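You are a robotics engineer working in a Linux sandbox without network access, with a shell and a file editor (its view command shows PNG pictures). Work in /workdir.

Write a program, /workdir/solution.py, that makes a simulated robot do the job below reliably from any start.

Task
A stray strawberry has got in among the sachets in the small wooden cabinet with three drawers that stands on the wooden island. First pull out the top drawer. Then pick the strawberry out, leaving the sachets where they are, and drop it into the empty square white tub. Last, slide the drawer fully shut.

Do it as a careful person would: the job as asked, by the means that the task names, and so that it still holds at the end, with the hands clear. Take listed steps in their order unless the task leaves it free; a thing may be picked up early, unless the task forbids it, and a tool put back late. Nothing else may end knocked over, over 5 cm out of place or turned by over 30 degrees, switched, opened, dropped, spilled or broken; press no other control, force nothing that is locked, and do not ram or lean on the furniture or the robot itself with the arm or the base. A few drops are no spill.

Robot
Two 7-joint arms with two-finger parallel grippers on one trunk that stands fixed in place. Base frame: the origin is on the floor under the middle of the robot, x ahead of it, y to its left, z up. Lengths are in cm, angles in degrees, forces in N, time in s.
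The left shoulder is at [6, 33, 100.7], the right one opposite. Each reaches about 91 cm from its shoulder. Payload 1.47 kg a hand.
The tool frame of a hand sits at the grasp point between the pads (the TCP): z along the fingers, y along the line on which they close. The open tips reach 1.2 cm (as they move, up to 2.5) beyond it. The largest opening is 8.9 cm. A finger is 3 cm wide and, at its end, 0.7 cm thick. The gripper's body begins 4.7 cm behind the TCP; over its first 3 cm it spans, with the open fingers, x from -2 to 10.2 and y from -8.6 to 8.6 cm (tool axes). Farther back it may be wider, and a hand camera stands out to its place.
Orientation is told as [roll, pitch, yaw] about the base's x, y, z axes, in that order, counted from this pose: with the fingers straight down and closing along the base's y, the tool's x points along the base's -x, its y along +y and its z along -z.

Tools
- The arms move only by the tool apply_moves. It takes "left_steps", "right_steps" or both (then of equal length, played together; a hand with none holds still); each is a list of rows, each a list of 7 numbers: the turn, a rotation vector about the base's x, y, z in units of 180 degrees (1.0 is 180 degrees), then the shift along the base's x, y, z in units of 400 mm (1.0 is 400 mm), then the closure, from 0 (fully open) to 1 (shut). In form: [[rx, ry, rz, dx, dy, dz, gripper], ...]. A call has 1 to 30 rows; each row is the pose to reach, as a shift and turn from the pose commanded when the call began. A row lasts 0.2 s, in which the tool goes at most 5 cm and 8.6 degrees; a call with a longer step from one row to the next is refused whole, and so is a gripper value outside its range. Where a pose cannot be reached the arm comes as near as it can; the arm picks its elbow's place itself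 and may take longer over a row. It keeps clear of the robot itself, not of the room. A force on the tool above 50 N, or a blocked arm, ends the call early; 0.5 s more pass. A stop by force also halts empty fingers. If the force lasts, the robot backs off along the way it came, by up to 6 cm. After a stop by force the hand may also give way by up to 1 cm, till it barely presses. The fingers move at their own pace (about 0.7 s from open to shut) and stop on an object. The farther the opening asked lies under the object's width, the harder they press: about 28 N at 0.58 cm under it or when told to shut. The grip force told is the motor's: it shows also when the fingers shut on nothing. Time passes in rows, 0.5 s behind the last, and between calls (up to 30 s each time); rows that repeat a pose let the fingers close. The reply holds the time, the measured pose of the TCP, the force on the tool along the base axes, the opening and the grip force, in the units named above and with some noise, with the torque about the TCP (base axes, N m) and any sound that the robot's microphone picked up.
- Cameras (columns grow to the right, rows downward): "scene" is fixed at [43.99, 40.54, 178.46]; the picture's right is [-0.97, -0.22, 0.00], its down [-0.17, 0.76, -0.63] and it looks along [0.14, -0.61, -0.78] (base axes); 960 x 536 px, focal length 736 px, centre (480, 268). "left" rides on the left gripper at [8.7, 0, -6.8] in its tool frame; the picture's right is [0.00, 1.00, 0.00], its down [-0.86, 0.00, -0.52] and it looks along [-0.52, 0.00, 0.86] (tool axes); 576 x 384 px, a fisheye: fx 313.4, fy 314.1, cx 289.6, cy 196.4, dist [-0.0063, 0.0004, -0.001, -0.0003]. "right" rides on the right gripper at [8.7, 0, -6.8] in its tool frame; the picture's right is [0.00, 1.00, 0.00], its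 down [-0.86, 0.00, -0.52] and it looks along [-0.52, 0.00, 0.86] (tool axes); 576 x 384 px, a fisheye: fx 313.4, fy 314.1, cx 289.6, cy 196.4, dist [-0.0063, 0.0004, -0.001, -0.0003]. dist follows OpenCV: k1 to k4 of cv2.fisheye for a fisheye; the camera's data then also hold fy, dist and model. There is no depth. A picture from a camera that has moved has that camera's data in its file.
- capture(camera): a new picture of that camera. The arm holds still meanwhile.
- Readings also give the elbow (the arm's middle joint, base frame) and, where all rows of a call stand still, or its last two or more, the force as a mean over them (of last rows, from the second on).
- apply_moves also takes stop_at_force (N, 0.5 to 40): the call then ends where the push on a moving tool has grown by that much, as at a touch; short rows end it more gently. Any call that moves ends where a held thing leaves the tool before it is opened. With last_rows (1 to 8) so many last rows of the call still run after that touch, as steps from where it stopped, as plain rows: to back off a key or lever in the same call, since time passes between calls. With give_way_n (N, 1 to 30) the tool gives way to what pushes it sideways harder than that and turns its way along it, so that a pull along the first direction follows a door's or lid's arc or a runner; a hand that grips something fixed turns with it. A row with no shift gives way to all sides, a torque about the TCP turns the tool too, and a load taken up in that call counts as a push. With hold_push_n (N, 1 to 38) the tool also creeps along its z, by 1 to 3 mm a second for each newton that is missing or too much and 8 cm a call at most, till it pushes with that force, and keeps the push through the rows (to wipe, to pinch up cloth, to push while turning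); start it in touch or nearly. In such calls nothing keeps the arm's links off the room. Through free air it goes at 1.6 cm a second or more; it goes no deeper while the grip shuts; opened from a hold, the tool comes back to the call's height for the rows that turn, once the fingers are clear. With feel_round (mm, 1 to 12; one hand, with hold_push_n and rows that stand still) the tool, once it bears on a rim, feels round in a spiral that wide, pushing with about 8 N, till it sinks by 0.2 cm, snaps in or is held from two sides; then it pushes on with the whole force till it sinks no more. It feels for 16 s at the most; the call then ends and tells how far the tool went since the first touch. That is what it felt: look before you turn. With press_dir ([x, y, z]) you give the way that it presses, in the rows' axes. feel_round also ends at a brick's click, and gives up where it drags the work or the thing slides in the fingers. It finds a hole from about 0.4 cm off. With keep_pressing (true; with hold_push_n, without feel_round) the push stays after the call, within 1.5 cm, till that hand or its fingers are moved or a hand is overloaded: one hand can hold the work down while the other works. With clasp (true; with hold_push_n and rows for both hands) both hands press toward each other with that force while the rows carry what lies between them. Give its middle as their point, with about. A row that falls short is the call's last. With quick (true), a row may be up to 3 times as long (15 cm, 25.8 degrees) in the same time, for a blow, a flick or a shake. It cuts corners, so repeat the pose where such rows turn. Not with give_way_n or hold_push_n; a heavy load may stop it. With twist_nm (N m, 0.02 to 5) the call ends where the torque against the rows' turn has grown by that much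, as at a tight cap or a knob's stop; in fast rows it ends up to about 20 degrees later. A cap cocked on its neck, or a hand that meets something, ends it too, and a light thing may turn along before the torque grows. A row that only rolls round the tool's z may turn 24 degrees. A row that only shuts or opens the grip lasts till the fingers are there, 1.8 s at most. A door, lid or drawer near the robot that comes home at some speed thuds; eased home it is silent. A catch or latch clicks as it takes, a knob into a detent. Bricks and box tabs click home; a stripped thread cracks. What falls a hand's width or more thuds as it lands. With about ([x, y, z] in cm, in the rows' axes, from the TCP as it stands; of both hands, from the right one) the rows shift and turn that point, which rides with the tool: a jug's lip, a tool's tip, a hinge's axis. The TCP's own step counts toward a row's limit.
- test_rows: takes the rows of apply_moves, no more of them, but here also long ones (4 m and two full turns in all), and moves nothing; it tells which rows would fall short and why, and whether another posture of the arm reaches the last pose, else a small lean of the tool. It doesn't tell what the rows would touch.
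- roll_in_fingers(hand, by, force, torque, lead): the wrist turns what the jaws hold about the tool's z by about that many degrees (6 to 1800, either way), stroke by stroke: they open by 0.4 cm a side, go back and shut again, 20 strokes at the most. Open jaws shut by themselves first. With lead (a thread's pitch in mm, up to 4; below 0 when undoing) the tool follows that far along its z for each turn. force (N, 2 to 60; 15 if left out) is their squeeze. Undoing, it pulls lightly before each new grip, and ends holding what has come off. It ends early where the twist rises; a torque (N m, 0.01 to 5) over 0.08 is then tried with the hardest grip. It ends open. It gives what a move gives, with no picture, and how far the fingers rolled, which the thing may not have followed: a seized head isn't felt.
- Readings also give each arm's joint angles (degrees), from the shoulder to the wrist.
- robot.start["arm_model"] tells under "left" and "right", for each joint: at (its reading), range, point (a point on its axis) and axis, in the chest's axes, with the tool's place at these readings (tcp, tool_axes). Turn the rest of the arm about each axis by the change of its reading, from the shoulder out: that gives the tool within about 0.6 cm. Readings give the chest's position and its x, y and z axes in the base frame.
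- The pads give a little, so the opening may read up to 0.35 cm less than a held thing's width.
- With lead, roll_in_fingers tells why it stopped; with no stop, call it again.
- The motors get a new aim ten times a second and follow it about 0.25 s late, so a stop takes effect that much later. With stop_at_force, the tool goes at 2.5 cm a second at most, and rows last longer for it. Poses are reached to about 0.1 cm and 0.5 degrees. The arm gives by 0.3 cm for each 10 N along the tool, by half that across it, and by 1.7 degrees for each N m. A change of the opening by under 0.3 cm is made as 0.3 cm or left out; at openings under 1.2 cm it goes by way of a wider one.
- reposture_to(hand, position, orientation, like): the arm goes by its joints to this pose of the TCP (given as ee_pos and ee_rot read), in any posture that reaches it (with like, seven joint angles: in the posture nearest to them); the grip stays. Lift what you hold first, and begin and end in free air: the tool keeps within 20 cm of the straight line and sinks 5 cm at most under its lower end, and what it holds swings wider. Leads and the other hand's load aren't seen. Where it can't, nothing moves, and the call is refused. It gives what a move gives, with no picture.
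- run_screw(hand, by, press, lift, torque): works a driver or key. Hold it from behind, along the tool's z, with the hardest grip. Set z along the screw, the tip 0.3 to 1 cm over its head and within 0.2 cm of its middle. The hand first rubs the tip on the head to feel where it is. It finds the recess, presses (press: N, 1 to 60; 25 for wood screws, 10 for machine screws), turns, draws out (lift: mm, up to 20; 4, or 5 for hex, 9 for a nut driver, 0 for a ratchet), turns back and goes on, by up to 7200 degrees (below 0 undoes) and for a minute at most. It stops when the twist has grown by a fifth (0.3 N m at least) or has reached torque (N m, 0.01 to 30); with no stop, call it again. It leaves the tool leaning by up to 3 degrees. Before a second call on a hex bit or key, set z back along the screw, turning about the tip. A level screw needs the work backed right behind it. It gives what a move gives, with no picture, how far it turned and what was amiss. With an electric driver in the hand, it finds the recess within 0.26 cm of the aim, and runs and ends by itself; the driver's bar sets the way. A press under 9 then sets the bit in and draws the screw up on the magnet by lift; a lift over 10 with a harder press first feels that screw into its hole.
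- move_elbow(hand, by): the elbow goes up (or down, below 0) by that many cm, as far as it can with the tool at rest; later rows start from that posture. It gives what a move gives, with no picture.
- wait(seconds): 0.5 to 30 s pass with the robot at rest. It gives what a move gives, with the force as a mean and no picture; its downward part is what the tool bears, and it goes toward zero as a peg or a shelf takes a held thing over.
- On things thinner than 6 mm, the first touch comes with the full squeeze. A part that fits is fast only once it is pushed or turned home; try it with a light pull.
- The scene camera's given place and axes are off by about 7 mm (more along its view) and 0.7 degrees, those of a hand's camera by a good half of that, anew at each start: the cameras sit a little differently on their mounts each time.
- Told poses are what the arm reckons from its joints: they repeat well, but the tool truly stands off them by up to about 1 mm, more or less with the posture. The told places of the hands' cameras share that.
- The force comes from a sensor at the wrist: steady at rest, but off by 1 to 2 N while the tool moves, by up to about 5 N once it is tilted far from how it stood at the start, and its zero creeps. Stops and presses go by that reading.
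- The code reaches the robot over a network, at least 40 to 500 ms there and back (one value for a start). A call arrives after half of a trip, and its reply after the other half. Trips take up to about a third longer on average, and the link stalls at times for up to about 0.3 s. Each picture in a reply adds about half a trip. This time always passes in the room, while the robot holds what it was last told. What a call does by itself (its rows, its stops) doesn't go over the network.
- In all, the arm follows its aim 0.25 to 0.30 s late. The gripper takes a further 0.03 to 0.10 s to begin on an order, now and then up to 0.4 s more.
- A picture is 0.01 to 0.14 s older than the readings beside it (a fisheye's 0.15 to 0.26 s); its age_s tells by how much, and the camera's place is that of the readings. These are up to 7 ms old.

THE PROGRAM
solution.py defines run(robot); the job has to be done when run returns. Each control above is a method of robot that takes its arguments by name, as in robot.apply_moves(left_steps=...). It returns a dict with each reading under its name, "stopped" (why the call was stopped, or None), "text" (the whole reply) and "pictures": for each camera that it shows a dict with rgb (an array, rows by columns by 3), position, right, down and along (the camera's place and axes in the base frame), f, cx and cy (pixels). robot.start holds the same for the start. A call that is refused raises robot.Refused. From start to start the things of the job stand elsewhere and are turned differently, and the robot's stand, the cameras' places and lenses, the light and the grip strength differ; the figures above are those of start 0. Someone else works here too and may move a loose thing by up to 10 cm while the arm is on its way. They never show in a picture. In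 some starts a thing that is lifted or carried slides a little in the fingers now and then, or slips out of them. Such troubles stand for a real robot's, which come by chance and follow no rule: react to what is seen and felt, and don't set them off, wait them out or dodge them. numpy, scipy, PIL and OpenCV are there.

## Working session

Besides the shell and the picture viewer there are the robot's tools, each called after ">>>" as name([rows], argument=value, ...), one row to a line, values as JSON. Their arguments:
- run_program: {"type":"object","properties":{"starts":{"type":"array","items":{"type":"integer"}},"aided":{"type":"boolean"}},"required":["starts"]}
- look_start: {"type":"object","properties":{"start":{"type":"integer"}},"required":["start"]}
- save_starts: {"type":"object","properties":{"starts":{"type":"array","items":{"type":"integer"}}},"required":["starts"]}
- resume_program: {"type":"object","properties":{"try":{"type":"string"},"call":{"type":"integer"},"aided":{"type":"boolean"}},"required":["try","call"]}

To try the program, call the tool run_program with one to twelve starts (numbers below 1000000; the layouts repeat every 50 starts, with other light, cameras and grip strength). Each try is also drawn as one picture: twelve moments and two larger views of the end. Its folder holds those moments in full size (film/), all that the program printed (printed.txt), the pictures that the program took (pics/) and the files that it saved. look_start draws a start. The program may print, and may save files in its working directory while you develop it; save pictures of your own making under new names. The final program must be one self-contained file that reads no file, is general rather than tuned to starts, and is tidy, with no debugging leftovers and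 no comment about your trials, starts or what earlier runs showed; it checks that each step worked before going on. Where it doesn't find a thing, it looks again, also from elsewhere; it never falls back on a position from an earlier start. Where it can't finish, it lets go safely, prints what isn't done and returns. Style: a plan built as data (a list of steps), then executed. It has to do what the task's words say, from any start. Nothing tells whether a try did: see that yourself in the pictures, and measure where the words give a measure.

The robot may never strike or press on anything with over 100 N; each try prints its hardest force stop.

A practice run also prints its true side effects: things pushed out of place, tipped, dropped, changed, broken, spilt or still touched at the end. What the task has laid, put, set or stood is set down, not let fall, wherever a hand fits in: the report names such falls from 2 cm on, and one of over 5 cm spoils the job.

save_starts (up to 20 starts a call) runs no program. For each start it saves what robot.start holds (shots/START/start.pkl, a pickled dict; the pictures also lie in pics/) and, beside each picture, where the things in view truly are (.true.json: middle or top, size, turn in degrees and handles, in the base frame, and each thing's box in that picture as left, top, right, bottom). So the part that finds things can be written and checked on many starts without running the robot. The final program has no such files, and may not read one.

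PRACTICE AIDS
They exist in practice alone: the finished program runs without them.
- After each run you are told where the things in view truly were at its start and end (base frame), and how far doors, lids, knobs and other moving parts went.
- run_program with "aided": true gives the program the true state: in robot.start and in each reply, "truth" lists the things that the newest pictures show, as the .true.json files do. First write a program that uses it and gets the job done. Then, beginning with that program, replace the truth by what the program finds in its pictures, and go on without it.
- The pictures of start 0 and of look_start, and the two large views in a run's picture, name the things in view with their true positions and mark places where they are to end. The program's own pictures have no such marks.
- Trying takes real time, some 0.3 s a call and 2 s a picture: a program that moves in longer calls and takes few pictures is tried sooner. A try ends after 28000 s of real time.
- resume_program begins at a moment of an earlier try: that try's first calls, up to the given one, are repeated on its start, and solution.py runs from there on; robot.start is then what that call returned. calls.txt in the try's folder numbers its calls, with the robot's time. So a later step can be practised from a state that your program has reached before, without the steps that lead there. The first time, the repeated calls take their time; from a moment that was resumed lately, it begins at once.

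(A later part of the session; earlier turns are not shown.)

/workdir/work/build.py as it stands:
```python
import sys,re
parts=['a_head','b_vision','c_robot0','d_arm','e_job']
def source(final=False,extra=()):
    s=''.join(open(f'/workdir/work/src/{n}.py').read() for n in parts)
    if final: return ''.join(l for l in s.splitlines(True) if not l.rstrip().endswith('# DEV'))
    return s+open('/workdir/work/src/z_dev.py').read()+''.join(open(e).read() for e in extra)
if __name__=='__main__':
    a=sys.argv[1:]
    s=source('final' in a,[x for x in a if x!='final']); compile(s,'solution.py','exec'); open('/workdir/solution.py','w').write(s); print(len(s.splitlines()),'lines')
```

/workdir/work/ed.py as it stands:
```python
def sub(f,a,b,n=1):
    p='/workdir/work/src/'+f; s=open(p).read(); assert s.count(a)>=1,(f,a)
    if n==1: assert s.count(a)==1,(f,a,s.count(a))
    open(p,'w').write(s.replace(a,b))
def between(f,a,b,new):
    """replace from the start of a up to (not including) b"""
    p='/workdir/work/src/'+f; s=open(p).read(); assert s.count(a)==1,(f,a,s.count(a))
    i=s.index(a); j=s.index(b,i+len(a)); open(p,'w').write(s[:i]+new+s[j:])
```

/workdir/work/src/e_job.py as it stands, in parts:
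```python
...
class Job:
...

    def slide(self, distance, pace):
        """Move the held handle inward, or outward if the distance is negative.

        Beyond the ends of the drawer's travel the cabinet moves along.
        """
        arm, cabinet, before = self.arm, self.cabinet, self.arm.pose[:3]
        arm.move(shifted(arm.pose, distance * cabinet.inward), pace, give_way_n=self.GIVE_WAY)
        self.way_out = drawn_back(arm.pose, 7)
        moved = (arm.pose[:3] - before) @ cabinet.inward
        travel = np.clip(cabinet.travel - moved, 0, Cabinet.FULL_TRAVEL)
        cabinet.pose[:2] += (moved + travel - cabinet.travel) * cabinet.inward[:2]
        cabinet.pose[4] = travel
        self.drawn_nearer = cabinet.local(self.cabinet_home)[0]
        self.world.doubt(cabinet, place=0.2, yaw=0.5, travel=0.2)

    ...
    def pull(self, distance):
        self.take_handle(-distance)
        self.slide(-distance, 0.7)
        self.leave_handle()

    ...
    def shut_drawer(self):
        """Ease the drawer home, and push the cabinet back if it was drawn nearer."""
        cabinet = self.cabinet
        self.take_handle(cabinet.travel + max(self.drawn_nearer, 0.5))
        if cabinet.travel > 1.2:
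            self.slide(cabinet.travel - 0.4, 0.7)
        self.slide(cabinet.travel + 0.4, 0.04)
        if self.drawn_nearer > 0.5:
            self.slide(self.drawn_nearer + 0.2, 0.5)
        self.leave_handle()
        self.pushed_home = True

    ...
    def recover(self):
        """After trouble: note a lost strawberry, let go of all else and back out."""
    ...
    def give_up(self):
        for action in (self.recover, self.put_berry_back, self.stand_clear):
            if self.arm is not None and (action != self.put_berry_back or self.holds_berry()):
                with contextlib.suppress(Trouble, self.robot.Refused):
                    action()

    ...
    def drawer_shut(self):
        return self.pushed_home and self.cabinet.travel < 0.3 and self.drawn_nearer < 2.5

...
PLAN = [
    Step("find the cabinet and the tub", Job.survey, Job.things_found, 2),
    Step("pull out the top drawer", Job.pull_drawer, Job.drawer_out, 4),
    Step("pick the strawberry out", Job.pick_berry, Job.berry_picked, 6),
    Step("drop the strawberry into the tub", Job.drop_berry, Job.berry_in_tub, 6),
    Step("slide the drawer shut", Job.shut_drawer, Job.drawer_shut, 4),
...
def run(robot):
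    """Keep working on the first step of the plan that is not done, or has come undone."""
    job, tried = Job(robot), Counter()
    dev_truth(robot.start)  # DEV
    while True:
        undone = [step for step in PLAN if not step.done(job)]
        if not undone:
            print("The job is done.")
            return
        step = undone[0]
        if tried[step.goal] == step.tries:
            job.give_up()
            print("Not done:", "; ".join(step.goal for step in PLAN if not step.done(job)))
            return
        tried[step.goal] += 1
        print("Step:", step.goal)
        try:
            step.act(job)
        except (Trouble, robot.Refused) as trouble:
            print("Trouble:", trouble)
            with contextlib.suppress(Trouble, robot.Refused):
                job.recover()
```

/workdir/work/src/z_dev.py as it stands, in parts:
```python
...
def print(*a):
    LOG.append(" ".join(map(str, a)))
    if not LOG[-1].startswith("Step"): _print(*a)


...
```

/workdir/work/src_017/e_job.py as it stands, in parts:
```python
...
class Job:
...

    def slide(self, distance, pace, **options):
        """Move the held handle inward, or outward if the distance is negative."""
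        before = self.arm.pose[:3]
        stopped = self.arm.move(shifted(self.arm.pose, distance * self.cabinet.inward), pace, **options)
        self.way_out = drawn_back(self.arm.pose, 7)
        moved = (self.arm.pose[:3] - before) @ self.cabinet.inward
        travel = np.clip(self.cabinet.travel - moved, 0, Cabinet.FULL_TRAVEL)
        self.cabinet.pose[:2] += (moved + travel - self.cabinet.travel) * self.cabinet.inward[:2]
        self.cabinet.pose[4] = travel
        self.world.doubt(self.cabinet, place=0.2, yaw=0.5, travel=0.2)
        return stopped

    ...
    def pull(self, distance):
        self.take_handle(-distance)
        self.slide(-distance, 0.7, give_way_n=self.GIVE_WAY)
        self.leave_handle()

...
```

```bash
cd /workdir/work; for s in 15 21; do echo == $s; grep "Step: slide" -A16 ../runs/018_start$s/log.txt | grep -v "test_rows\|approach" | sed -E 's/\[[-0-9. ]+\] F/F/' | cut -c1-200 | head -24; done
```

```text
== 15
Step: slide the drawer shut
[85] grip 4.0 -> 4.0 0.1 F [ 0.4 -0.2  0.7] [  55.32   -0.42  109.31   16.79   11.24 -146.2 ]
[91] move right [ 46.7 -19.3 115.5  79.6  -7.8 -95.6] -> [ 0.    0.01  0.   -0.01 -0.15 -0.21] F [-0.8 -0.5  3.1] grip 4.0 0.1 None []
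[91]   see #14 right cabinet True [0.73, 2.8, 0.73, 2.8] [ 70.44 -21.61  -5.58   0.    11.75] handle err [0.22 0.07 0.  ] travel true 11.82 berry [58.7, 2.1, 89.7]
[97] move right [ 53.5 -20.  114.2  79.6  -7.8 -95.6] -> [-0.05  0.03 -0.02 -0.11 -0.14 -0.21] F [-1.  -0.6  3. ] grip 4.0 0.0 None []
[97] grip 0.0 -> 0.76 27.7 F [-1.  -0.9  3.3] [ 53.47 -19.93 114.24  79.6   -7.95 -95.7 ]
[102] move right [ 64.8 -21.  114.2  79.6  -7.9 -95.7] -> [-0.14  0.04 -0.02 -0.09  0.12  0.18] F [-6.1 -0.9  3.8] grip 0.76 27.7 None []
[108] move right [ 65.6 -21.1 114.2  79.5  -7.8 -95.5] -> [-0.92  0.09  0.   -0.01 -0.14 -0.1 ] F [-4.9 -0.3  2.7] grip 0.76 27.7 None []
[108] grip 4.0 -> 4.0 0.0 F [-0.7 -0.5  2.8] [ 64.65 -20.99 114.22  79.5   -7.96 -95.62]
[112] move right [ 57.8 -20.3 115.4  79.5  -8.  -95.6] -> [ 0.09 -0.04  0.02  0.    0.    0.  ] F [-0.3 -0.6  2.7] grip 4.0 0.1 None []
[112]   see #15 right cabinet True [0.97, 5.5] [ 70.43 -21.59  -5.6    0.     0.6 ] handle err [0.11 0.11 0.  ] travel true 0.62 berry [58.7, 2.1, 89.7]
Step: slide the drawer shut
[112] grip 4.0 -> 4.0 0.1 F [-0.5 -0.5  2.7] [ 57.9  -20.33 115.48  79.5   -7.96 -95.62]
[115] move right [ 57.8 -20.3 115.5  79.6  -7.8 -95.6] -> [ 0.01  0.01  0.04 -0.12 -0.16 -0.02] F [-0.5 -0.6  2.7] grip 4.0 0.0 None []
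[115]   see #16 right cabinet True [0.96, 5.4] [ 70.43 -21.58  -5.58   0.     0.6 ] handle err [0.11 0.11 0.  ] travel true 0.62 berry [58.7, 2.1, 89.7]
[120] move right [ 64.6 -21.  114.2  79.6  -7.8 -95.6] -> [-0.04 -0.01 -0.02  0.21  0.05 -0.26] F [-0.7 -0.6  2.8] grip 4.0 0.2 None []
[120] grip 0.0 -> 0.76 27.9 F [-0.9 -0.9  3.6] [ 64.57 -21.03 114.25  79.82  -7.8  -95.68]
[128] move right [ 65.6 -21.1 114.2  79.8  -7.8 -95.7] -> [-0.97  0.1   0.   -0.1  -0.01  0.08] F [-1.3 -0.2  2.7] grip 0.76 27.2 None []
[128] grip 4.0 -> 4.0 0.0 F [-0.7 -0.6  2.7] [ 64.66 -21.07 114.33  79.72  -7.82 -95.6 ]
[132] move right [ 57.7 -20.4 115.5  79.7  -7.8 -95.6] -> [ 0.02  0.04 -0.06  0.    0.    0.  ] F [-0.6 -0.7  2.6] grip 4.0 0.1 None []
[132]   see #17 right cabinet True [0.96, 5.4] [ 70.44 -21.58  -5.63   0.     0.57] handle err [0.15 0.11 0.  ] travel true 0.61 berry [58.7, 2.1, 89.7]
Step: slide the drawer shut
[132] grip 4.0 -> 4.0 0.1 F [-0.6 -0.6  2.7] [ 57.76 -20.31 115.39  79.72  -7.82 -95.6 ]
[134] move right [ 57.8 -20.3 115.5  79.6  -7.8 -95.6] -> [-0.07  0.02  0.06  0.1   0.03  0.03] F [-0.5 -0.7  2.5] grip 4.0 0.1 None []
== 21
Step: slide the drawer shut
[77] grip 4.0 -> 4.03 0.0 F [-1.6 -0.5  0. ] [  51.36  -31.    107.73   50.06    2.04 -177.75]
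[83] move right [  40.   -52.9  115.4   51.8  -61.  -139.6] -> [ 0.03 -0.02  0.01 -0.09  0.45  0.06] F [0.1 0.2 0.6] grip 4.03 0.1 None []
[83]   see #14 right cabinet True [0.71, 2.5, 0.71, 2.5] [ 55.56 -71.26 -49.66  -0.    11.91] handle err [ 0.17 -0.09 -0.  ] travel true 12.0 berry [59.8, -30.8, 89.7]
[88] move right [  44.5  -58.2  114.2   51.8  -61.  -139.6] -> [-0.01  0.08  0.08 -0.04  0.1   0.12] F [-0.4  0.7  0.7] grip 4.03 0.0 None []
[88] grip 0.0 -> 0.76 28.2 F [-0.2  0.5  0.7] [  44.45  -58.11  114.26   51.7   -60.79 -139.52]
[93] move right [  51.9  -66.9  114.3   51.7  -60.8 -139.5] -> [-0.01  0.05  0.01  0.15 -0.    0.18] F [-2.8  3.7  0.4] grip 0.76 28.1 None []
[98] move right [  52.4  -67.5  114.3   51.9  -60.8 -139.3] -> [-0.52  0.62  0.   -0.09 -0.07 -0.18] F [-0.4  0.4  0.2] grip 0.76 27.8 None []
[98] grip 4.0 -> 4.0 0.0 F [-0.3  0.3  0.6] [  51.92  -66.86  114.26   52.03  -61.03 -139.85]
[102] move right [  47.5  -61.6  115.5   51.8  -60.9 -139.5] -> [ 0.   -0.1  -0.02  0.06 -0.08  0.  ] F [0.1 0.2 0.9] grip 4.0 0.0 None []
[102]   see #15 right cabinet True [0.89, 4.5] [ 55.54 -71.22 -49.75  -0.     0.44] handle err [ 0.18  0.02 -0.  ] travel true 0.48 berry [59.8, -30.8, 89.7]
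Step: slide the drawer shut
[102] grip 4.0 -> 4.0 0.0 F [0.1 0.1 0.9] [  47.48  -61.7   115.49   51.83  -60.94 -139.52]
[104] move right [  47.4  -61.6  115.5   51.7  -61.1 -139.7] -> [0.04 0.02 0.04 0.14 0.12 0.23] F [0.1 0.1 0.6] grip 4.0 0.1 None []
[104]   see #16 right cabinet True [0.9, 4.6] [ 55.54 -71.22 -49.73  -0.     0.45] handle err [ 0.18  0.02 -0.  ] travel true 0.48 berry [59.8, -30.8, 89.7]
[109] move right [  51.9  -66.9  114.2   51.7  -61.1 -139.7] -> [-0.08  0.01 -0.03 -0.35 -0.16 -0.17] F [0.1 0.3 0.5] grip 4.0 0.1 None []
[109] grip 0.0 -> 0.76 27.6 F [-0.1  0.1  2.6] [  51.78  -66.87  114.29   51.45  -61.39 -139.83]
[115] move right [  52.3  -67.5  114.3   51.4  -61.4 -139.8] -> [-0.47  0.55 -0.01 -0.13  0.15 -0.  ] F [-1.3  2.7  0.6] grip 0.76 28.3 None []
[115] grip 4.0 -> 4.0 0.1 F [-0.1  0.1  0.8] [  51.88  -67.07  114.29   51.32  -61.24 -139.83]
[119] move right [  47.4  -61.7  115.5   51.3  -61.2 -139.8] -> [-0.05 -0.01  0.02  0.    0.    0.  ] F [0.1 0.4 0.3] grip 4.0 0.1 None []
[119]   see #17 right cabinet True [0.89, 4.4] [ 55.6  -71.17 -49.65  -0.     0.38] handle err [ 0.18  0.01 -0.  ] travel true 0.38 berry [59.8, -30.8, 89.7]
Step: slide the drawer shut
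[119] grip 4.0 -> 4.0 0.0 F [-0.1  0.3  0.4] [  47.42  -61.69  115.54   51.32  -61.24 -139.83]
[121] move right [  47.5  -61.6  115.5   51.8  -61.  -139.7] -> [ 0.03 -0.01 -0.02  0.06  0.18  0.32] F [0.1 0.4 0.6] grip 4.0 0.0 None []
```

```bash
cd /workdir/work; python3 - <<'E'
from ed import *
f='e_job.py'
sub(f,"    def slide(self, distance, pace):","    def slide(self, distance, pace, **options):")
sub(f,"pace, give_way_n=self.GIVE_WAY)\n        self.way_out","pace, **options)\n        self.way_out")
sub(f,"self.slide(-distance, 0.7)","self.slide(-distance, 0.7, give_way_n=self.GIVE_WAY)")
sub(f,"self.slide(cabinet.travel - 0.4, 0.7)","self.slide(cabinet.travel - 0.4, 0.7, give_way_n=self.GIVE_WAY)")
sub(f,"self.slide(cabinet.travel + 0.4, 0.04)","self.slide(cabinet.travel + 0.45, 0.05)")
sub(f,'''        if self.drawn_nearer > 0.5:
            self.slide(self.drawn_nearer + 0.2, 0.5)
''','''        if self.drawn_nearer > 1.0:
            self.slide(self.drawn_nearer + 0.2, 0.6, give_way_n=self.GIVE_WAY)
            self.slide(0.3, 0.1)
''')
sub(f,"self.cabinet.travel < 0.3 and","self.cabinet.travel < 0.2 and")
between(f,'    while True:\n        undone','        tried[step.goal] += 1','''    while step := next((step for step in PLAN if not step.done(job)), None):
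        if tried[step.goal] == step.tries:
            job.give_up()
            break
''')
sub(f,'''                job.recover()
''','''                job.recover()
    undone = [step.goal for step in PLAN if not step.done(job)]
    print("Not done: " + "; ".join(undone) if undone else "The job is done.")
''')
E
python3 build.py; python3 --version; python3 summ.py 018 | sed -E 's/(\[[0-9]+\]grip dF [^]]*\] slide\[-.*)//' | cut -c1-330
```

```text
1490 lines
Python 3.13.15
== 018_start4 test_rows 4 looks 15 The job is done. cpu 10.8
   [30]grip dF [-1.1, 0.3, 2.3] slide[2.6, 0.2, -1.3] width 3.49 yaw -98 cab yaw -5 [54]BERRY 2.82>3.08 5.7N 
== 018_start7 test_rows 4 looks 14 The job is done. cpu 9.3
   [31]grip dF [-0.3, -0.2, 0.1] slide[3.4, 0.2, 0.3] width 3.47 yaw -99 cab yaw -5 [56]BERRY 2.82>3.13 6.2N 
== 018_start10 test_rows 4 looks 13 The job is done. cpu 9.1
   [32]grip dF [-1.2, 0.2, -0.1] slide[2.3, -0.6, -0.2] width 3.50 yaw -96 cab yaw -4 [59]BERRY 2.82>3.08 7.2N 
== 018_start12 test_rows 0 looks 15 The job is done. cpu 8.8
   [35]grip dF [0.0, -0.1, 0.8] slide[4.1, -1.1, 0.6] width 3.47 yaw -88 cab yaw 4 [66]BERRY 2.82>3.05 6.4N 
== 018_start13 test_rows 0 looks 20 Not done:  cpu 9.4
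   [30]grip dF [-0.3, 0.0, 0.0] slide[4.7, 1.2, -0.2] width 3.44 yaw -89 cab yaw 3 [54]BERRY 2.82>3.07 5.7N 
== 018_start14 test_rows 4 looks 13 The job is done. cpu 8.2
   [30]grip dF [0.7, -0.1, 2.9] slide[4.1, 0.0, -1.9] width 3.49 yaw -99 cab yaw -7 [54]BERRY 2.82>3.07 7.1N 
== 018_start15 test_rows 4 looks 20 Not done: slide the drawer shut cpu 10.0
   [32]grip dF [-0.9, -0.1, 0.1] slide[5.0, -0.2, 0.2] width 3.52 yaw -99 cab yaw -6 [59]BERRY 2.82>3.04 7.3N 
== 018_start17 test_rows 4 looks 15 The job is done. cpu 8.8
   [33]grip dF [-0.4, 0.2, 0.1] slide[3.7, 0.6, -0.3] width 3.51 yaw -96 cab yaw -5 [61]BERRY 2.82>3.08 8.4N 
== 018_start18 test_rows 0 looks 20 Not done: slide the drawer shut cpu 11.1
   [32]grip dF [-0.2, 0.0, 0.9] slide[5.0, -0.1, 1.0] width 3.35 yaw -89 cab yaw 2 [58]BERRY 2.82>3.08 7.1N 
== 018_start19 test_rows 0 looks 20 Not done: slide the drawer shut cpu 9.8
   [30]grip dF [0.1, 0.3, 2.4] slide[5.7, 0.5, 0.7] width 3.52 yaw -91 cab yaw 0 [56]BERRY 2.82>3.07 9.7N 
== 018_start21 test_rows 0 looks 19 The job is done. cpu 10.4
   [29]grip dF [-0.1, 0.3, 0.3] slide[3.6, -2.7, 0.4] width 3.50 yaw -143 cab yaw -50 [54]BERRY 2.82>3.08 7.5N 
== 018_start29 test_rows 0 looks 20 Not done:  cpu 9.6
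   [32]grip dF [0.1, 0.4, 0.3] slide[4.8, -1.1, -0.2] width 3.57 yaw -94 cab yaw -3 [59]BERRY 2.82>3.04 7.2N 
```

>>> run_program(starts=[20,23,24,25,26,27,28,65,69,68,79,50])

```text
start 20: the program ran to its end; ended at 137 s after 66 calls; force stops 0; side effects: none; picture: runs/019_start20/film.png
truly, at the start (base frame, cm): sweetener drawer middle [83.2, -2.8, 113.2], slid to 0.0 (shut 0.0, open 12.0); strawberry middle [84.6, -2.8, 112.4], turned -88.0 degrees; plastic tub middle [53.7, 26.0, 93.0], turned -143.0 degrees
truly, at the end (base frame, cm): sweetener drawer middle [83.7, -2.8, 113.2], slid to 0.01 (shut 0.0, open 12.0); strawberry middle [54.5, 27.7, 89.7], turned -33.0 degrees; plastic tub middle [53.7, 26.0, 93.0], turned -143.0 degrees
truly, parts that move: sweetener drawer slides from 0 (shut) to 120 (open) mm: 0 at the start, 0 to 120 on the way, 0.1 at the end; salt drawer slides from 0 (shut) to 120 (open) mm: 0 at the start, 0 to 0 on the way, 0 at the end; pepper drawer slides from 0 (shut) to 120 (open) mm: 0 at the start, 0 to 0 on the way, 0 at the end; call key slides from 0 (shut) to 3 (open) mm: -0 at the start, -0 to -0 on the way, -0 at the end; 9 key slides from 0 (shut) to 3 (open) mm: -0 at the start, -0 to -0 on the way, -0 at the end; 6 key slides from 0 (shut) to 3 (open) mm: -0 at the start, -0 to -0 on the way, -0 at the end; 0 key slides from 0 (shut) to 3 (open) mm: -0 at the start, -0 to -0 on the way, -0 at the end; 3 key slides from 0 (shut) to 3 (open) mm: -0 at the start, -0 to -0 on the way, -0 at the end
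The job is done.
cpu 8.4

start 23: the program ran to its end; ended at 113 s after 58 calls; force stops 0; side effects: none; picture: runs/019_start23/film.png
truly, at the start (base frame, cm): sweetener drawer middle [76.9, -14.1, 113.2], slid to 0.0 (shut 0.0, open 12.0); strawberry middle [78.3, -14.1, 112.4], turned -91.0 degrees; plastic tub middle [56.5, -14.5, 93.0], turned -132.0 degrees
truly, at the end (base frame, cm): sweetener drawer middle [77.0, -14.1, 113.2], slid to 0.0 (shut 0.0, open 12.0); strawberry middle [55.0, -14.8, 89.8], turned -71.0 degrees; plastic tub middle [56.5, -14.5, 93.0], turned -132.0 degrees
truly, parts that move: sweetener drawer slides from 0 (shut) to 120 (open) mm: 0 at the start, 0 to 120 on the way, 0 at the end; salt drawer slides from 0 (shut) to 120 (open) mm: 0 at the start, 0 to 0 on the way, 0 at the end; pepper drawer slides from 0 (shut) to 120 (open) mm: 0 at the start, 0 to 0 on the way, 0 at the end; call key slides from 0 (shut) to 3 (open) mm: -0 at the start, -0 to -0 on the way, -0 at the end; 9 key slides from 0 (shut) to 3 (open) mm: -0 at the start, -0 to -0 on the way, -0 at the end; 6 key slides from 0 (shut) to 3 (open) mm: -0 at the start, -0 to -0 on the way, -0 at the end; 0 key slides from 0 (shut) to 3 (open) mm: -0 at the start, -0 to -0 on the way, -0 at the end; 3 key slides from 0 (shut) to 3 (open) mm: -0 at the start, -0 to -0 on the way, -0 at the end
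The job is done.
cpu 9.2

start 24: the program ran to its end; ended at 172 s after 111 calls; force stops 0; side effects: none; picture: runs/019_start24/film.png
truly, at the start (base frame, cm): sweetener drawer middle [77.0, -19.6, 113.2], slid to 0.0 (shut 0.0, open 12.0); strawberry middle [78.4, -19.7, 112.4], turned -97.0 degrees; plastic tub middle [63.0, 14.4, 93.0], turned -20.0 degrees
truly, at the end (base frame, cm): sweetener drawer middle [65.1, -18.1, 113.2], slid to 11.99 (shut 0.0, open 12.0); strawberry middle [64.8, 6.6, 89.4], turned -106.0 degrees; plastic tub middle [63.2, 14.6, 93.0], turned -18.0 degrees
truly, parts that move: sweetener drawer slides from 0 (shut) to 120 (open) mm: 0 at the start, 0 to 119.9 on the way, 119.9 at the end; salt drawer slides from 0 (shut) to 120 (open) mm: 0 at the start, 0 to 0 on the way, 0 at the end; pepper drawer slides from 0 (shut) to 120 (open) mm: 0 at the start, 0 to 0 on the way, 0 at the end; call key slides from 0 (shut) to 3 (open) mm: -0 at the start, -0 to -0 on the way, -0 at the end; 9 key slides from 0 (shut) to 3 (open) mm: -0 at the start, -0 to -0 on the way, -0 at the end; 6 key slides from 0 (shut) to 3 (open) mm: -0 at the start, -0 to -0 on the way, -0 at the end; 0 key slides from 0 (shut) to 3 (open) mm: -0 at the start, -0 to -0 on the way, -0 at the end; 3 key slides from 0 (shut) to 3 (open) mm: -0 at the start, -0 to -0 on the way, -0 at the end
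Trouble: the right hand stopped on its way: stopped in row 11 (right hand): the held thing left the tool; the commanded pose is now the measured one
Trouble: there is no room for the fingers round the strawberry
Trouble: there is no room for the fingers round the strawberry
Trouble: there is no room for the fingers round the strawberry
Trouble: there is no room for the fingers round the strawberry
Trouble: there is no room for the fingers round the strawberry
Not done: pick the strawberry out; drop the strawberry into the tub; slide the drawer shut
cpu 13.6

start 25: the program ran to its end; ended at 294 s after 192 calls; force stops 0; side effects: berry on the floor; berry broken; picture: runs/019_start25/film.png
truly, at the start (base frame, cm): sweetener drawer middle [80.5, -1.5, 113.2], slid to 0.0 (shut 0.0, open 12.0); strawberry middle [81.9, -1.4, 112.4], turned -86.0 degrees; plastic tub middle [61.6, -3.6, 93.0], turned -25.0 degrees
truly, at the end (base frame, cm): sweetener drawer middle [66.9, -2.5, 113.2], slid to 11.97 (shut 0.0, open 12.0); plastic tub middle [61.9, -3.8, 93.0], turned -23.0 degrees; sweetener sachet middle [68.2, -6.9, 111.3], turned -80.0 degrees; sweetener sachet middle [67.4, 2.0, 111.3], turned -75.0 degrees
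truly, parts that move: sweetener drawer slides from 0 (shut) to 120 (open) mm: 0 at the start, 0 to 120 on the way, 119.7 at the end; salt drawer slides from 0 (shut) to 120 (open) mm: 0 at the start, 0 to 0 on the way, 0 at the end; pepper drawer slides from 0 (shut) to 120 (open) mm: 0 at the start, 0 to 0 on the way, 0 at the end; call key slides from 0 (shut) to 3 (open) mm: -0 at the start, -0 to -0 on the way, -0 at the end; 9 key slides from 0 (shut) to 3 (open) mm: -0 at the start, -0 to -0 on the way, -0 at the end; 6 key slides from 0 (shut) to 3 (open) mm: -0 at the start, -0 to -0 on the way, -0 at the end; 0 key slides from 0 (shut) to 3 (open) mm: -0 at the start, -0 to -0 on the way, -0 at the end; 3 key slides from 0 (shut) to 3 (open) mm: -0 at the start, -0 to -0 on the way, -0 at the end
Trouble: the right hand stopped on its way: stopped in row 1 (right hand): the held thing left the tool; the commanded pose is now the measured one
Trouble: the strawberry is nowhere to be seen
Trouble: the strawberry is nowhere to be seen
Trouble: the strawberry is nowhere to be seen
Trouble: the strawberry is nowhere to be seen
Not done: pick the strawberry out; drop the strawberry into the tub; slide the drawer shut
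cpu 17.3

start 26: the program ran to its end; ended at 124 s after 52 calls; force stops 0; side effects: none; picture: runs/019_start26/film.png
truly, at the start (base frame, cm): sweetener drawer middle [79.3, -7.6, 113.2], slid to 0.0 (shut 0.0, open 12.0); strawberry middle [80.7, -7.5, 112.4], turned -85.0 degrees; plastic tub middle [63.6, -4.3, 93.0], turned -117.0 degrees
truly, at the end (base frame, cm): sweetener drawer middle [79.3, -7.5, 113.2], slid to 0.01 (shut 0.0, open 12.0); strawberry middle [61.2, -4.6, 89.8], turned -102.0 degrees; plastic tub middle [63.5, -4.3, 93.0], turned -117.0 degrees
truly, parts that move: sweetener drawer slides from 0 (shut) to 120 (open) mm: 0 at the start, 0 to 119.4 on the way, 0.1 at the end; salt drawer slides from 0 (shut) to 120 (open) mm: 0 at the start, 0 to 0 on the way, 0 at the end; pepper drawer slides from 0 (shut) to 120 (open) mm: 0 at the start, 0 to 0 on the way, 0 at the end; call key slides from 0 (shut) to 3 (open) mm: -0 at the start, -0 to -0 on the way, -0 at the end; 9 key slides from 0 (shut) to 3 (open) mm: -0 at the start, -0 to -0 on the way, -0 at the end; 6 key slides from 0 (shut) to 3 (open) mm: -0 at the start, -0 to -0 on the way, -0 at the end; 0 key slides from 0 (shut) to 3 (open) mm: -0 at the start, -0 to -0 on the way, -0 at the end; 3 key slides from 0 (shut) to 3 (open) mm: -0 at the start, -0 to -0 on the way, -0 at the end
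The job is done.
cpu 8.9

start 27: the program ran to its end; ended at 111 s after 56 calls; force stops 0; side effects: none; picture: runs/019_start27/film.png
truly, at the start (base frame, cm): sweetener drawer middle [72.3, -10.0, 113.2], slid to 0.0 (shut 0.0, open 12.0); strawberry middle [73.7, -10.0, 112.4], turned -90.0 degrees; plastic tub middle [56.2, 16.3, 93.0], turned 2.0 degrees; sweetener sachet middle [73.1, -14.5, 111.3], turned -86.0 degrees; sweetener sachet middle [73.2, -5.5, 111.3], turned -81.0 degrees; salt drawer middle [72.3, -10.0, 102.6], slid to 0.0 (shut 0.0, open 12.0)
truly, at the end (base frame, cm): sweetener drawer middle [72.4, -9.9, 113.2], slid to 0.0 (shut 0.0, open 12.0); strawberry middle [57.8, 17.7, 89.7], turned -43.0 degrees; plastic tub middle [56.2, 16.3, 93.0], turned 2.0 degrees; sweetener sachet middle [73.3, -14.4, 111.3], turned -86.0 degrees; sweetener sachet middle [73.4, -5.4, 111.3], turned -81.0 degrees
truly, parts that move: sweetener drawer slides from 0 (shut) to 120 (open) mm: 0 at the start, 0 to 120 on the way, 0 at the end; salt drawer slides from 0 (shut) to 120 (open) mm: 0 at the start, 0 to 0 on the way, 0 at the end; pepper drawer slides from 0 (shut) to 120 (open) mm: 0 at the start, 0 to 0 on the way, 0 at the end; call key slides from 0 (shut) to 3 (open) mm: -0 at the start, -0 to -0 on the way, -0 at the end; 9 key slides from 0 (shut) to 3 (open) mm: -0 at the start, -0 to -0 on the way, -0 at the end; 6 key slides from 0 (shut) to 3 (open) mm: -0 at the start, -0 to -0 on the way, -0 at the end; 0 key slides from 0 (shut) to 3 (open) mm: -0 at the start, -0 to -0 on the way, -0 at the end; 3 key slides from 0 (shut) to 3 (open) mm: -0 at the start, -0 to -0 on the way, -0 at the end
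The job is done.
cpu 8.1

start 28: the program ran to its end; ended at 140 s after 70 calls; force stops 0; side effects: none; picture: runs/019_start28/film.png
truly, at the start (base frame, cm): sweetener drawer middle [86.1, -15.7, 113.2], slid to 0.0 (shut 0.0, open 12.0); strawberry middle [87.5, -15.8, 112.4], turned -95.0 degrees; plastic tub middle [53.7, 8.1, 93.0], turned 26.0 degrees
truly, at the end (base frame, cm): sweetener drawer middle [86.1, -15.6, 113.2], slid to 0.0 (shut 0.0, open 12.0); strawberry middle [53.2, 8.1, 89.7], turned -49.0 degrees; plastic tub middle [53.7, 8.1, 93.0], turned 26.0 degrees
truly, parts that move: sweetener drawer slides from 0 (shut) to 120 (open) mm: 0 at the start, 0 to 120 on the way, 0 at the end; salt drawer slides from 0 (shut) to 120 (open) mm: 0 at the start, 0 to 0 on the way, 0 at the end; pepper drawer slides from 0 (shut) to 120 (open) mm: 0 at the start, 0 to 0 on the way, 0 at the end; call key slides from 0 (shut) to 3 (open) mm: -0 at the start, -0 to -0 on the way, -0 at the end; 9 key slides from 0 (shut) to 3 (open) mm: -0 at the start, -0 to -0 on the way, -0 at the end; 6 key slides from 0 (shut) to 3 (open) mm: -0 at the start, -0 to -0 on the way, -0 at the end; 0 key slides from 0 (shut) to 3 (open) mm: -0 at the start, -0 to -0 on the way, -0 at the end; 3 key slides from 0 (shut) to 3 (open) mm: -0 at the start, -0 to -0 on the way, -0 at the end
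The job is done.
cpu 10.2

start 65: the program ran to its end; ended at 130 s after 57 calls; force stops 0; side effects: none; picture: runs/019_start65/film.png
truly, at the start (base frame, cm): sweetener drawer middle [73.4, -22.0, 113.2], slid to 0.0 (shut 0.0, open 12.0); strawberry middle [74.8, -22.1, 112.4], turned -96.0 degrees; plastic tub middle [58.2, 1.4, 93.0], turned 164.0 degrees; sweetener sachet middle [74.7, -17.6, 111.3], turned -86.0 degrees; call key middle [71.2, 11.2, 91.7], slid to -0.0 (shut 0.0, open 0.3); sweetener sachet middle [73.9, -26.5, 111.3], turned -91.0 degrees; salt drawer middle [73.4, -22.0, 102.6], slid to 0.0 (shut 0.0, open 12.0); 0 key middle [71.5, 14.9, 91.7], slid to -0.0 (shut 0.0, open 0.3); 9 key middle [74.9, 10.8, 91.7], slid to -0.0 (shut 0.0, open 0.3); clear key middle [71.9, 18.6, 91.7], slid to -0.0 (shut 0.0, open 0.3)
truly, at the end (base frame, cm): sweetener drawer middle [73.5, -21.9, 113.2], slid to 0.0 (shut 0.0, open 12.0); strawberry middle [59.9, 2.5, 89.7], turned -53.0 degrees; plastic tub middle [58.2, 1.4, 93.0], turned 164.0 degrees; sweetener sachet middle [74.0, -26.5, 111.3], turned -91.0 degrees; sweetener sachet middle [74.9, -17.5, 111.3], turned -86.0 degrees; salt drawer middle [73.5, -21.9, 102.6], slid to 0.0 (shut 0.0, open 12.0)
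truly, parts that move: sweetener drawer slides from 0 (shut) to 120 (open) mm: 0 at the start, 0 to 119.5 on the way, 0 at the end; call key slides from 0 (shut) to 3 (open) mm: -0 at the start, -0 to -0 on the way, -0 at the end; salt drawer slides from 0 (shut) to 120 (open) mm: 0 at the start, 0 to 0 on the way, 0 at the end; 0 key slides from 0 (shut) to 3 (open) mm: -0 at the start, -0 to -0 on the way, -0 at the end; 9 key slides from 0 (shut) to 3 (open) mm: -0 at the start, -0 to -0 on the way, -0 at the end; clear key slides from 0 (shut) to 3 (open) mm: -0 at the start, -0 to -0 on the way, -0 at the end; pepper drawer slides from 0 (shut) to 120 (open) mm: 0 at the start, 0 to 0 on the way, 0 at the end; 6 key slides from 0 (shut) to 3 (open) mm: -0 at the start, -0 to -0 on the way, -0 at the end
The job is done.
cpu 8.0

start 69: the program ran to its end; ended at 131 s after 53 calls; force stops 0; side effects: none; picture: runs/019_start69/film.png
truly, at the start (base frame, cm): sweetener drawer middle [73.1, -5.9, 113.2], slid to 0.0 (shut 0.0, open 12.0); strawberry middle [74.5, -5.9, 112.4], turned -90.0 degrees; plastic tub middle [54.7, 3.1, 93.0], turned 105.0 degrees; sweetener sachet middle [74.0, -1.4, 111.3], turned -80.0 degrees
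truly, at the end (base frame, cm): sweetener drawer middle [73.1, -5.8, 113.2], slid to 0.0 (shut 0.0, open 12.0); strawberry middle [55.4, 1.2, 89.8], turned -53.0 degrees; plastic tub middle [54.7, 3.1, 93.0], turned 105.0 degrees; sweetener sachet middle [74.0, -10.3, 111.3], turned -85.0 degrees
truly, parts that move: sweetener drawer slides from 0 (shut) to 120 (open) mm: 0 at the start, 0 to 118.4 on the way, 0 at the end; salt drawer slides from 0 (shut) to 120 (open) mm: 0 at the start, 0 to 0 on the way, 0 at the end; pepper drawer slides from 0 (shut) to 120 (open) mm: 0 at the start, 0 to 0 on the way, 0 at the end; call key slides from 0 (shut) to 3 (open) mm: -0 at the start, -0 to -0 on the way, -0 at the end; 9 key slides from 0 (shut) to 3 (open) mm: -0 at the start, -0 to -0 on the way, -0 at the end; 6 key slides from 0 (shut) to 3 (open) mm: -0 at the start, -0 to -0 on the way, -0 at the end; 0 key slides from 0 (shut) to 3 (open) mm: -0 at the start, -0 to -0 on the way, -0 at the end; 3 key slides from 0 (shut) to 3 (open) mm: -0 at the start, -0 to -0 on the way, -0 at the end
The job is done.
cpu 11.2

start 68: the program ran to its end; ended at 109 s after 51 calls; force stops 0; side effects: none; picture: runs/019_start68/film.png
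truly, at the start (base frame, cm): sweetener drawer middle [83.0, -9.4, 113.2], slid to 0.0 (shut 0.0, open 12.0); strawberry middle [84.4, -9.4, 112.4], turned -88.0 degrees; plastic tub middle [57.5, 10.6, 93.0], turned 100.0 degrees
truly, at the end (base frame, cm): sweetener drawer middle [83.0, -9.4, 113.2], slid to 0.0 (shut 0.0, open 12.0); strawberry middle [58.7, 12.0, 89.7], turned -49.0 degrees; plastic tub middle [57.5, 10.6, 93.0], turned 100.0 degrees
truly, parts that move: sweetener drawer slides from 0 (shut) to 120 (open) mm: 0 at the start, 0 to 120 on the way, 0 at the end; salt drawer slides from 0 (shut) to 120 (open) mm: 0 at the start, 0 to 0 on the way, 0 at the end; pepper drawer slides from 0 (shut) to 120 (open) mm: 0 at the start, 0 to 0 on the way, 0 at the end; call key slides from 0 (shut) to 3 (open) mm: -0 at the start, -0 to -0 on the way, -0 at the end; 9 key slides from 0 (shut) to 3 (open) mm: -0 at the start, -0 to -0 on the way, -0 at the end; 6 key slides from 0 (shut) to 3 (open) mm: -0 at the start, -0 to -0 on the way, -0 at the end; 0 key slides from 0 (shut) to 3 (open) mm: -0 at the start, -0 to -0 on the way, -0 at the end; 3 key slides from 0 (shut) to 3 (open) mm: -0 at the start, -0 to -0 on the way, -0 at the end
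The job is done.
cpu 8.4

start 79: the program ran to its end; ended at 124 s after 61 calls; force stops 0; side effects: none; picture: runs/019_start79/film.png
truly, at the start (base frame, cm): sweetener drawer middle [77.3, -2.6, 113.2], slid to 0.0 (shut 0.0, open 12.0); strawberry middle [78.7, -2.7, 112.4], turned -93.0 degrees; plastic tub middle [65.7, 18.0, 93.0], turned 71.0 degrees; sweetener sachet middle [78.0, -7.2, 111.3], turned -88.0 degrees
truly, at the end (base frame, cm): sweetener drawer middle [77.2, -2.7, 113.2], slid to 0.01 (shut 0.0, open 12.0); strawberry middle [66.6, 18.1, 89.7], turned -87.0 degrees; plastic tub middle [65.7, 18.0, 93.0], turned 71.0 degrees
truly, parts that move: sweetener drawer slides from 0 (shut) to 120 (open) mm: 0 at the start, 0 to 119.3 on the way, 0.1 at the end; salt drawer slides from 0 (shut) to 120 (open) mm: 0 at the start, 0 to 0 on the way, 0 at the end; pepper drawer slides from 0 (shut) to 120 (open) mm: 0 at the start, 0 to 0 on the way, 0 at the end; call key slides from 0 (shut) to 3 (open) mm: -0 at the start, -0 to -0 on the way, -0 at the end; 9 key slides from 0 (shut) to 3 (open) mm: -0 at the start, -0 to -0 on the way, -0 at the end; 6 key slides from 0 (shut) to 3 (open) mm: -0 at the start, -0 to -0 on the way, -0 at the end; 0 key slides from 0 (shut) to 3 (open) mm: -0 at the start, -0 to -0 on the way, -0 at the end; 3 key slides from 0 (shut) to 3 (open) mm: -0 at the start, -0 to -0 on the way, -0 at the end
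The job is done.
cpu 8.1

start 50: the program ran to its end; ended at 119 s after 55 calls; force stops 0; side effects: none; picture: runs/019_start50/film.png
truly, at the start (base frame, cm): sweetener drawer middle [79.8, -7.3, 113.2], slid to 0.0 (shut 0.0, open 12.0); strawberry middle [81.2, -7.3, 112.4], turned -89.0 degrees; plastic tub middle [67.1, 3.1, 93.0], turned 15.0 degrees
truly, at the end (base frame, cm): sweetener drawer middle [79.8, -7.3, 113.2], slid to 0.0 (shut 0.0, open 12.0); strawberry middle [65.2, 1.5, 89.8], turned -130.0 degrees; plastic tub middle [67.1, 3.1, 93.0], turned 15.0 degrees
truly, parts that move: sweetener drawer slides from 0 (shut) to 120 (open) mm: 0 at the start, 0 to 120 on the way, 0 at the end; salt drawer slides from 0 (shut) to 120 (open) mm: 0 at the start, 0 to 0 on the way, 0 at the end; pepper drawer slides from 0 (shut) to 120 (open) mm: 0 at the start, 0 to 0 on the way, 0 at the end; call key slides from 0 (shut) to 3 (open) mm: -0 at the start, -0 to -0 on the way, -0 at the end; 9 key slides from 0 (shut) to 3 (open) mm: -0 at the start, -0 to -0 on the way, -0 at the end; 6 key slides from 0 (shut) to 3 (open) mm: -0 at the start, -0 to -0 on the way, -0 at the end; 0 key slides from 0 (shut) to 3 (open) mm: -0 at the start, -0 to -0 on the way, -0 at the end; 3 key slides from 0 (shut) to 3 (open) mm: -0 at the start, -0 to -0 on the way, -0 at the end
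The job is done.
cpu 9.7
```

```bash
cd /workdir/work; for s in 24 25; do echo == $s; grep -m1 -B8 -A12 "Trouble" ../runs/019_start$s/log.txt | grep -v "test_rows" | sed -E 's/\[[-0-9. ]+\] F/F/' | cut -c1-230; done; python3 summ.py 019 | grep -o "^== [0-9a-z_]*\|BERRY[^N]*N\|HEARD[^]]*\|drag [0-9.]*" | tr '\n' ' '
```

```text
== 24
[61] grip 2.82 -> 3.11 5.6 F [-0.1  0.2  0.1] [  66.15  -18.33  114.45   12.4    -1.57 -187.2 ]
[66] move right [  66.2  -18.3  122.9   32.3   -4.  -187. ] -> [ 0.   -0.06  0.09 -0.21 -0.05  0.19] F [-0.3 -0.1 -0.3] grip 3.11 6.2 None []
Step: drop the strawberry into the tub
[66]   see #9 scene tub None [0.72, 0.9] [ 63.09  14.52 -20.68   0.02   0.  ] 
[66] approach [  61.8   13.5  100.7   38.4   32.  -140.2] spare 15.0 clear 1.58
[66] approach [  61.8   13.5  100.7   38.4   32.  -140.2] spare 15.0 clear 1.58
[70] move right [  67.6   -6.4  123.    32.    -4.  -186.9] -> [-0.01  0.12 -0.19 -0.1   0.01  0.  ] F [ 0.1 -0.1 -0.3] grip 3.11 5.9 None []
[72] move right [  57.1    9.6  112.9   38.4   32.  -140.2] -> [  3.09  -4.72   3.02  -2.02 -10.53 -13.79] F [-0.1 -0.1 -0.1] grip 2.84 0.1 stopped in row 11 (right hand): the held thing left the tool; the commanded pose is now th
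Trouble: the right hand stopped on its way: stopped in row 11 (right hand): the held thing left the tool; the commanded pose is now the measured one
[72] grip 4.6 -> 4.64 0.1 F [ 0.1 -0.2  0. ] [  60.14    4.87  115.91   36.41   21.45 -154.02]
[72]   see #10 scene cabinet True [0.98, 5.1] [ 74.04 -19.18  -6.96   0.06  11.9 ] 
Step: pick the strawberry out
[77] move right [  57.1    9.5  106.1   26.9   22.4 -140.2] -> [ 0.06 -0.01 -0.   -0.11  0.14  0.  ] F [ 0.2 -0.2 -0.3] grip 4.64 0.2 None []
[77]   see #11 right cabinet  [0.53, 0.2, 0.53, 0.2] [ 74.04 -19.18  -6.96   0.06  11.9 ] 
[80] move right [  51.9    5.2  106.    42.3   35.2 -140.2] -> [ 0.03 -0.01 -0.04  0.2  -0.4  -0.17] F [ 0.3 -0.2 -0.2] grip 4.64 0.0 None []
[80]   see #12 right cabinet  [0.85, 2.2, 0.97, 2.9] [ 74.22 -19.37  -6.9    0.06  11.78] 
[80]   spot island [64.71  6.67 89.37] size 1.13 round 0.91 fill 0.88  likely
[80] arms [np.float64(-7.4), np.float64(-6.0)]
[86] move right [ 30.6 -12.5 128.7  34.6  28.8 -50.3] -> [-0.06  0.06  0.01 -0.11 -0.03 -0.08] F [ 0.5 -0.1 -0.2] grip 4.64 0.1 None []
[90] move right [ 24.  -41.  128.7   0.    0.  -50.3] -> [-0.03 -0.08  0.03  0.23  0.19  0.04] F [-0.1  0.1 -0.2] grip 4.64 0.0 None []
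Trouble: there is no room for the fingers round the strawberry
== 25
[81]   see #10 right cabinet  [0.93, 3.2] [75.81 -1.62  5.14  0.04 11.93] 
[81]   spot drawer [ 68.26  -2.43 112.49] size 1.05 round 0.80 fill 0.94  likely
[88] move right [  68.4   -2.4  114.5   19.9    1.8 -174.9] -> [ 0.03  0.   -0.01  0.21 -0.11  0.17] F [-0.1  0.5  0.2] grip 4.59 0.0 None []
[88]   see #11 right cabinet  [0.78, 1.4] [75.84 -1.61  5.14  0.03 11.93] 
[88]   spot drawer [ 68.32  -2.39 112.48] size 1.00 round 0.82 fill 0.94  likely
[88] width 3.54 yaw -86 cab yaw 5
[88] grip 2.82 -> 2.89 12.5 F [-0.3  0.4  0.4] [  68.4    -2.42  114.52   20.13    1.66 -174.74]
[90] move right [  68.4   -2.4  123.    39.8    3.6 -174.9] -> [  0.01  -0.03  -8.36 -19.71  -1.89   0.17] F [-0.3  0.3  0.1] grip 2.89 0.1 stopped in row 1 (right hand): the held thing left the tool; the commanded pose is now the
Trouble: the right hand stopped on its way: stopped in row 1 (right hand): the held thing left the tool; the commanded pose is now the measured one
[90] grip 4.6 -> 4.55 0.0 F [-0.2  0.3  0. ] [  68.38   -2.39  114.64   20.13    1.66 -174.74]
[90]   see #12 scene cabinet True [0.9, 3.8] [75.83 -1.61  5.27  0.03 11.86] 
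Step: pick the strawberry out
[96] move right [  68.4   -2.4  127.6   39.8   21.  -152.1] -> [-0.05 -0.02  0.04 -0.05  0.1  -0.16] F [0.1 0.3 0.1] grip 4.55 0.1 None []
[98] move right [  52.4   -8.4  117.5   30.    11.4 -163.4] -> [ 0.03 -0.01 -0.04  0.12 -0.21  0.09] F [-0.1  0.3  0.1] grip 4.55 0.1 None []
[101] move right [  52.4   -8.4  104.5   39.8   21.  -152.1] -> [ 0.06 -0.04  0.04 -0.04 -0.13 -0.02] F [-0.1  0.3  0. ] grip 4.55 0.1 None []
[101]   see #13 right cabinet  [0.96, 3.1] [75.93 -1.57  5.35  0.02 11.88] 
[104] move right [  48.7  -10.4  106.    48.6   25.7 -152.1] -> [-0.06  0.04 -0.08 -0.11  0.21 -0.17] F [ 0.   0.3 -0.1] grip 4.55 0.1 None []
[104]   see #14 right cabinet  [0.97, 3.7] [75.94 -1.56  5.34  0.02 11.88] 
[104]   see #15 scene cabinet  [0.94, 4.9] [75.94 -1.56  5.32  0.02 11.88] 
[104]   spot drawer [ 68.42  -2.35 112.47] size 0.91 round 0.97 fill 0.97  likely
[104] arms [np.float64(-0.8), np.float64(-4.0)]
== 019_start20 drag 4.0 BERRY 2.82>3.07 9.5N == 019_start23 BERRY 2.82>3.08 8.3N == 019_start24 BERRY 2.82>3.11 5.6N HEARD : thud' == 019_start25 drag 2.0 BERRY 2.82>2.89 12.5N BERRY 2.3>2.52 9.8N == 019_start26 BERRY 2.82>3.08 6.4N == 019_start27 BERRY 2.82>3.1 6.7N == 019_start28 drag 3.0 BERRY 2.82>3.13 7.4N HEARD : thud' == 019_start50 BERRY 2.82>3.08 6.4N HEARD : thud' == 019_start65 BERRY 2.82>3.12 6.8N HEARD : thud' == 019_start68 BERRY 2.82>3.08 7.9N == 019_start69 BERRY 2.82>3.08 9.1N == 019_start79 BERRY 2.82>3.0 5.3N 
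```

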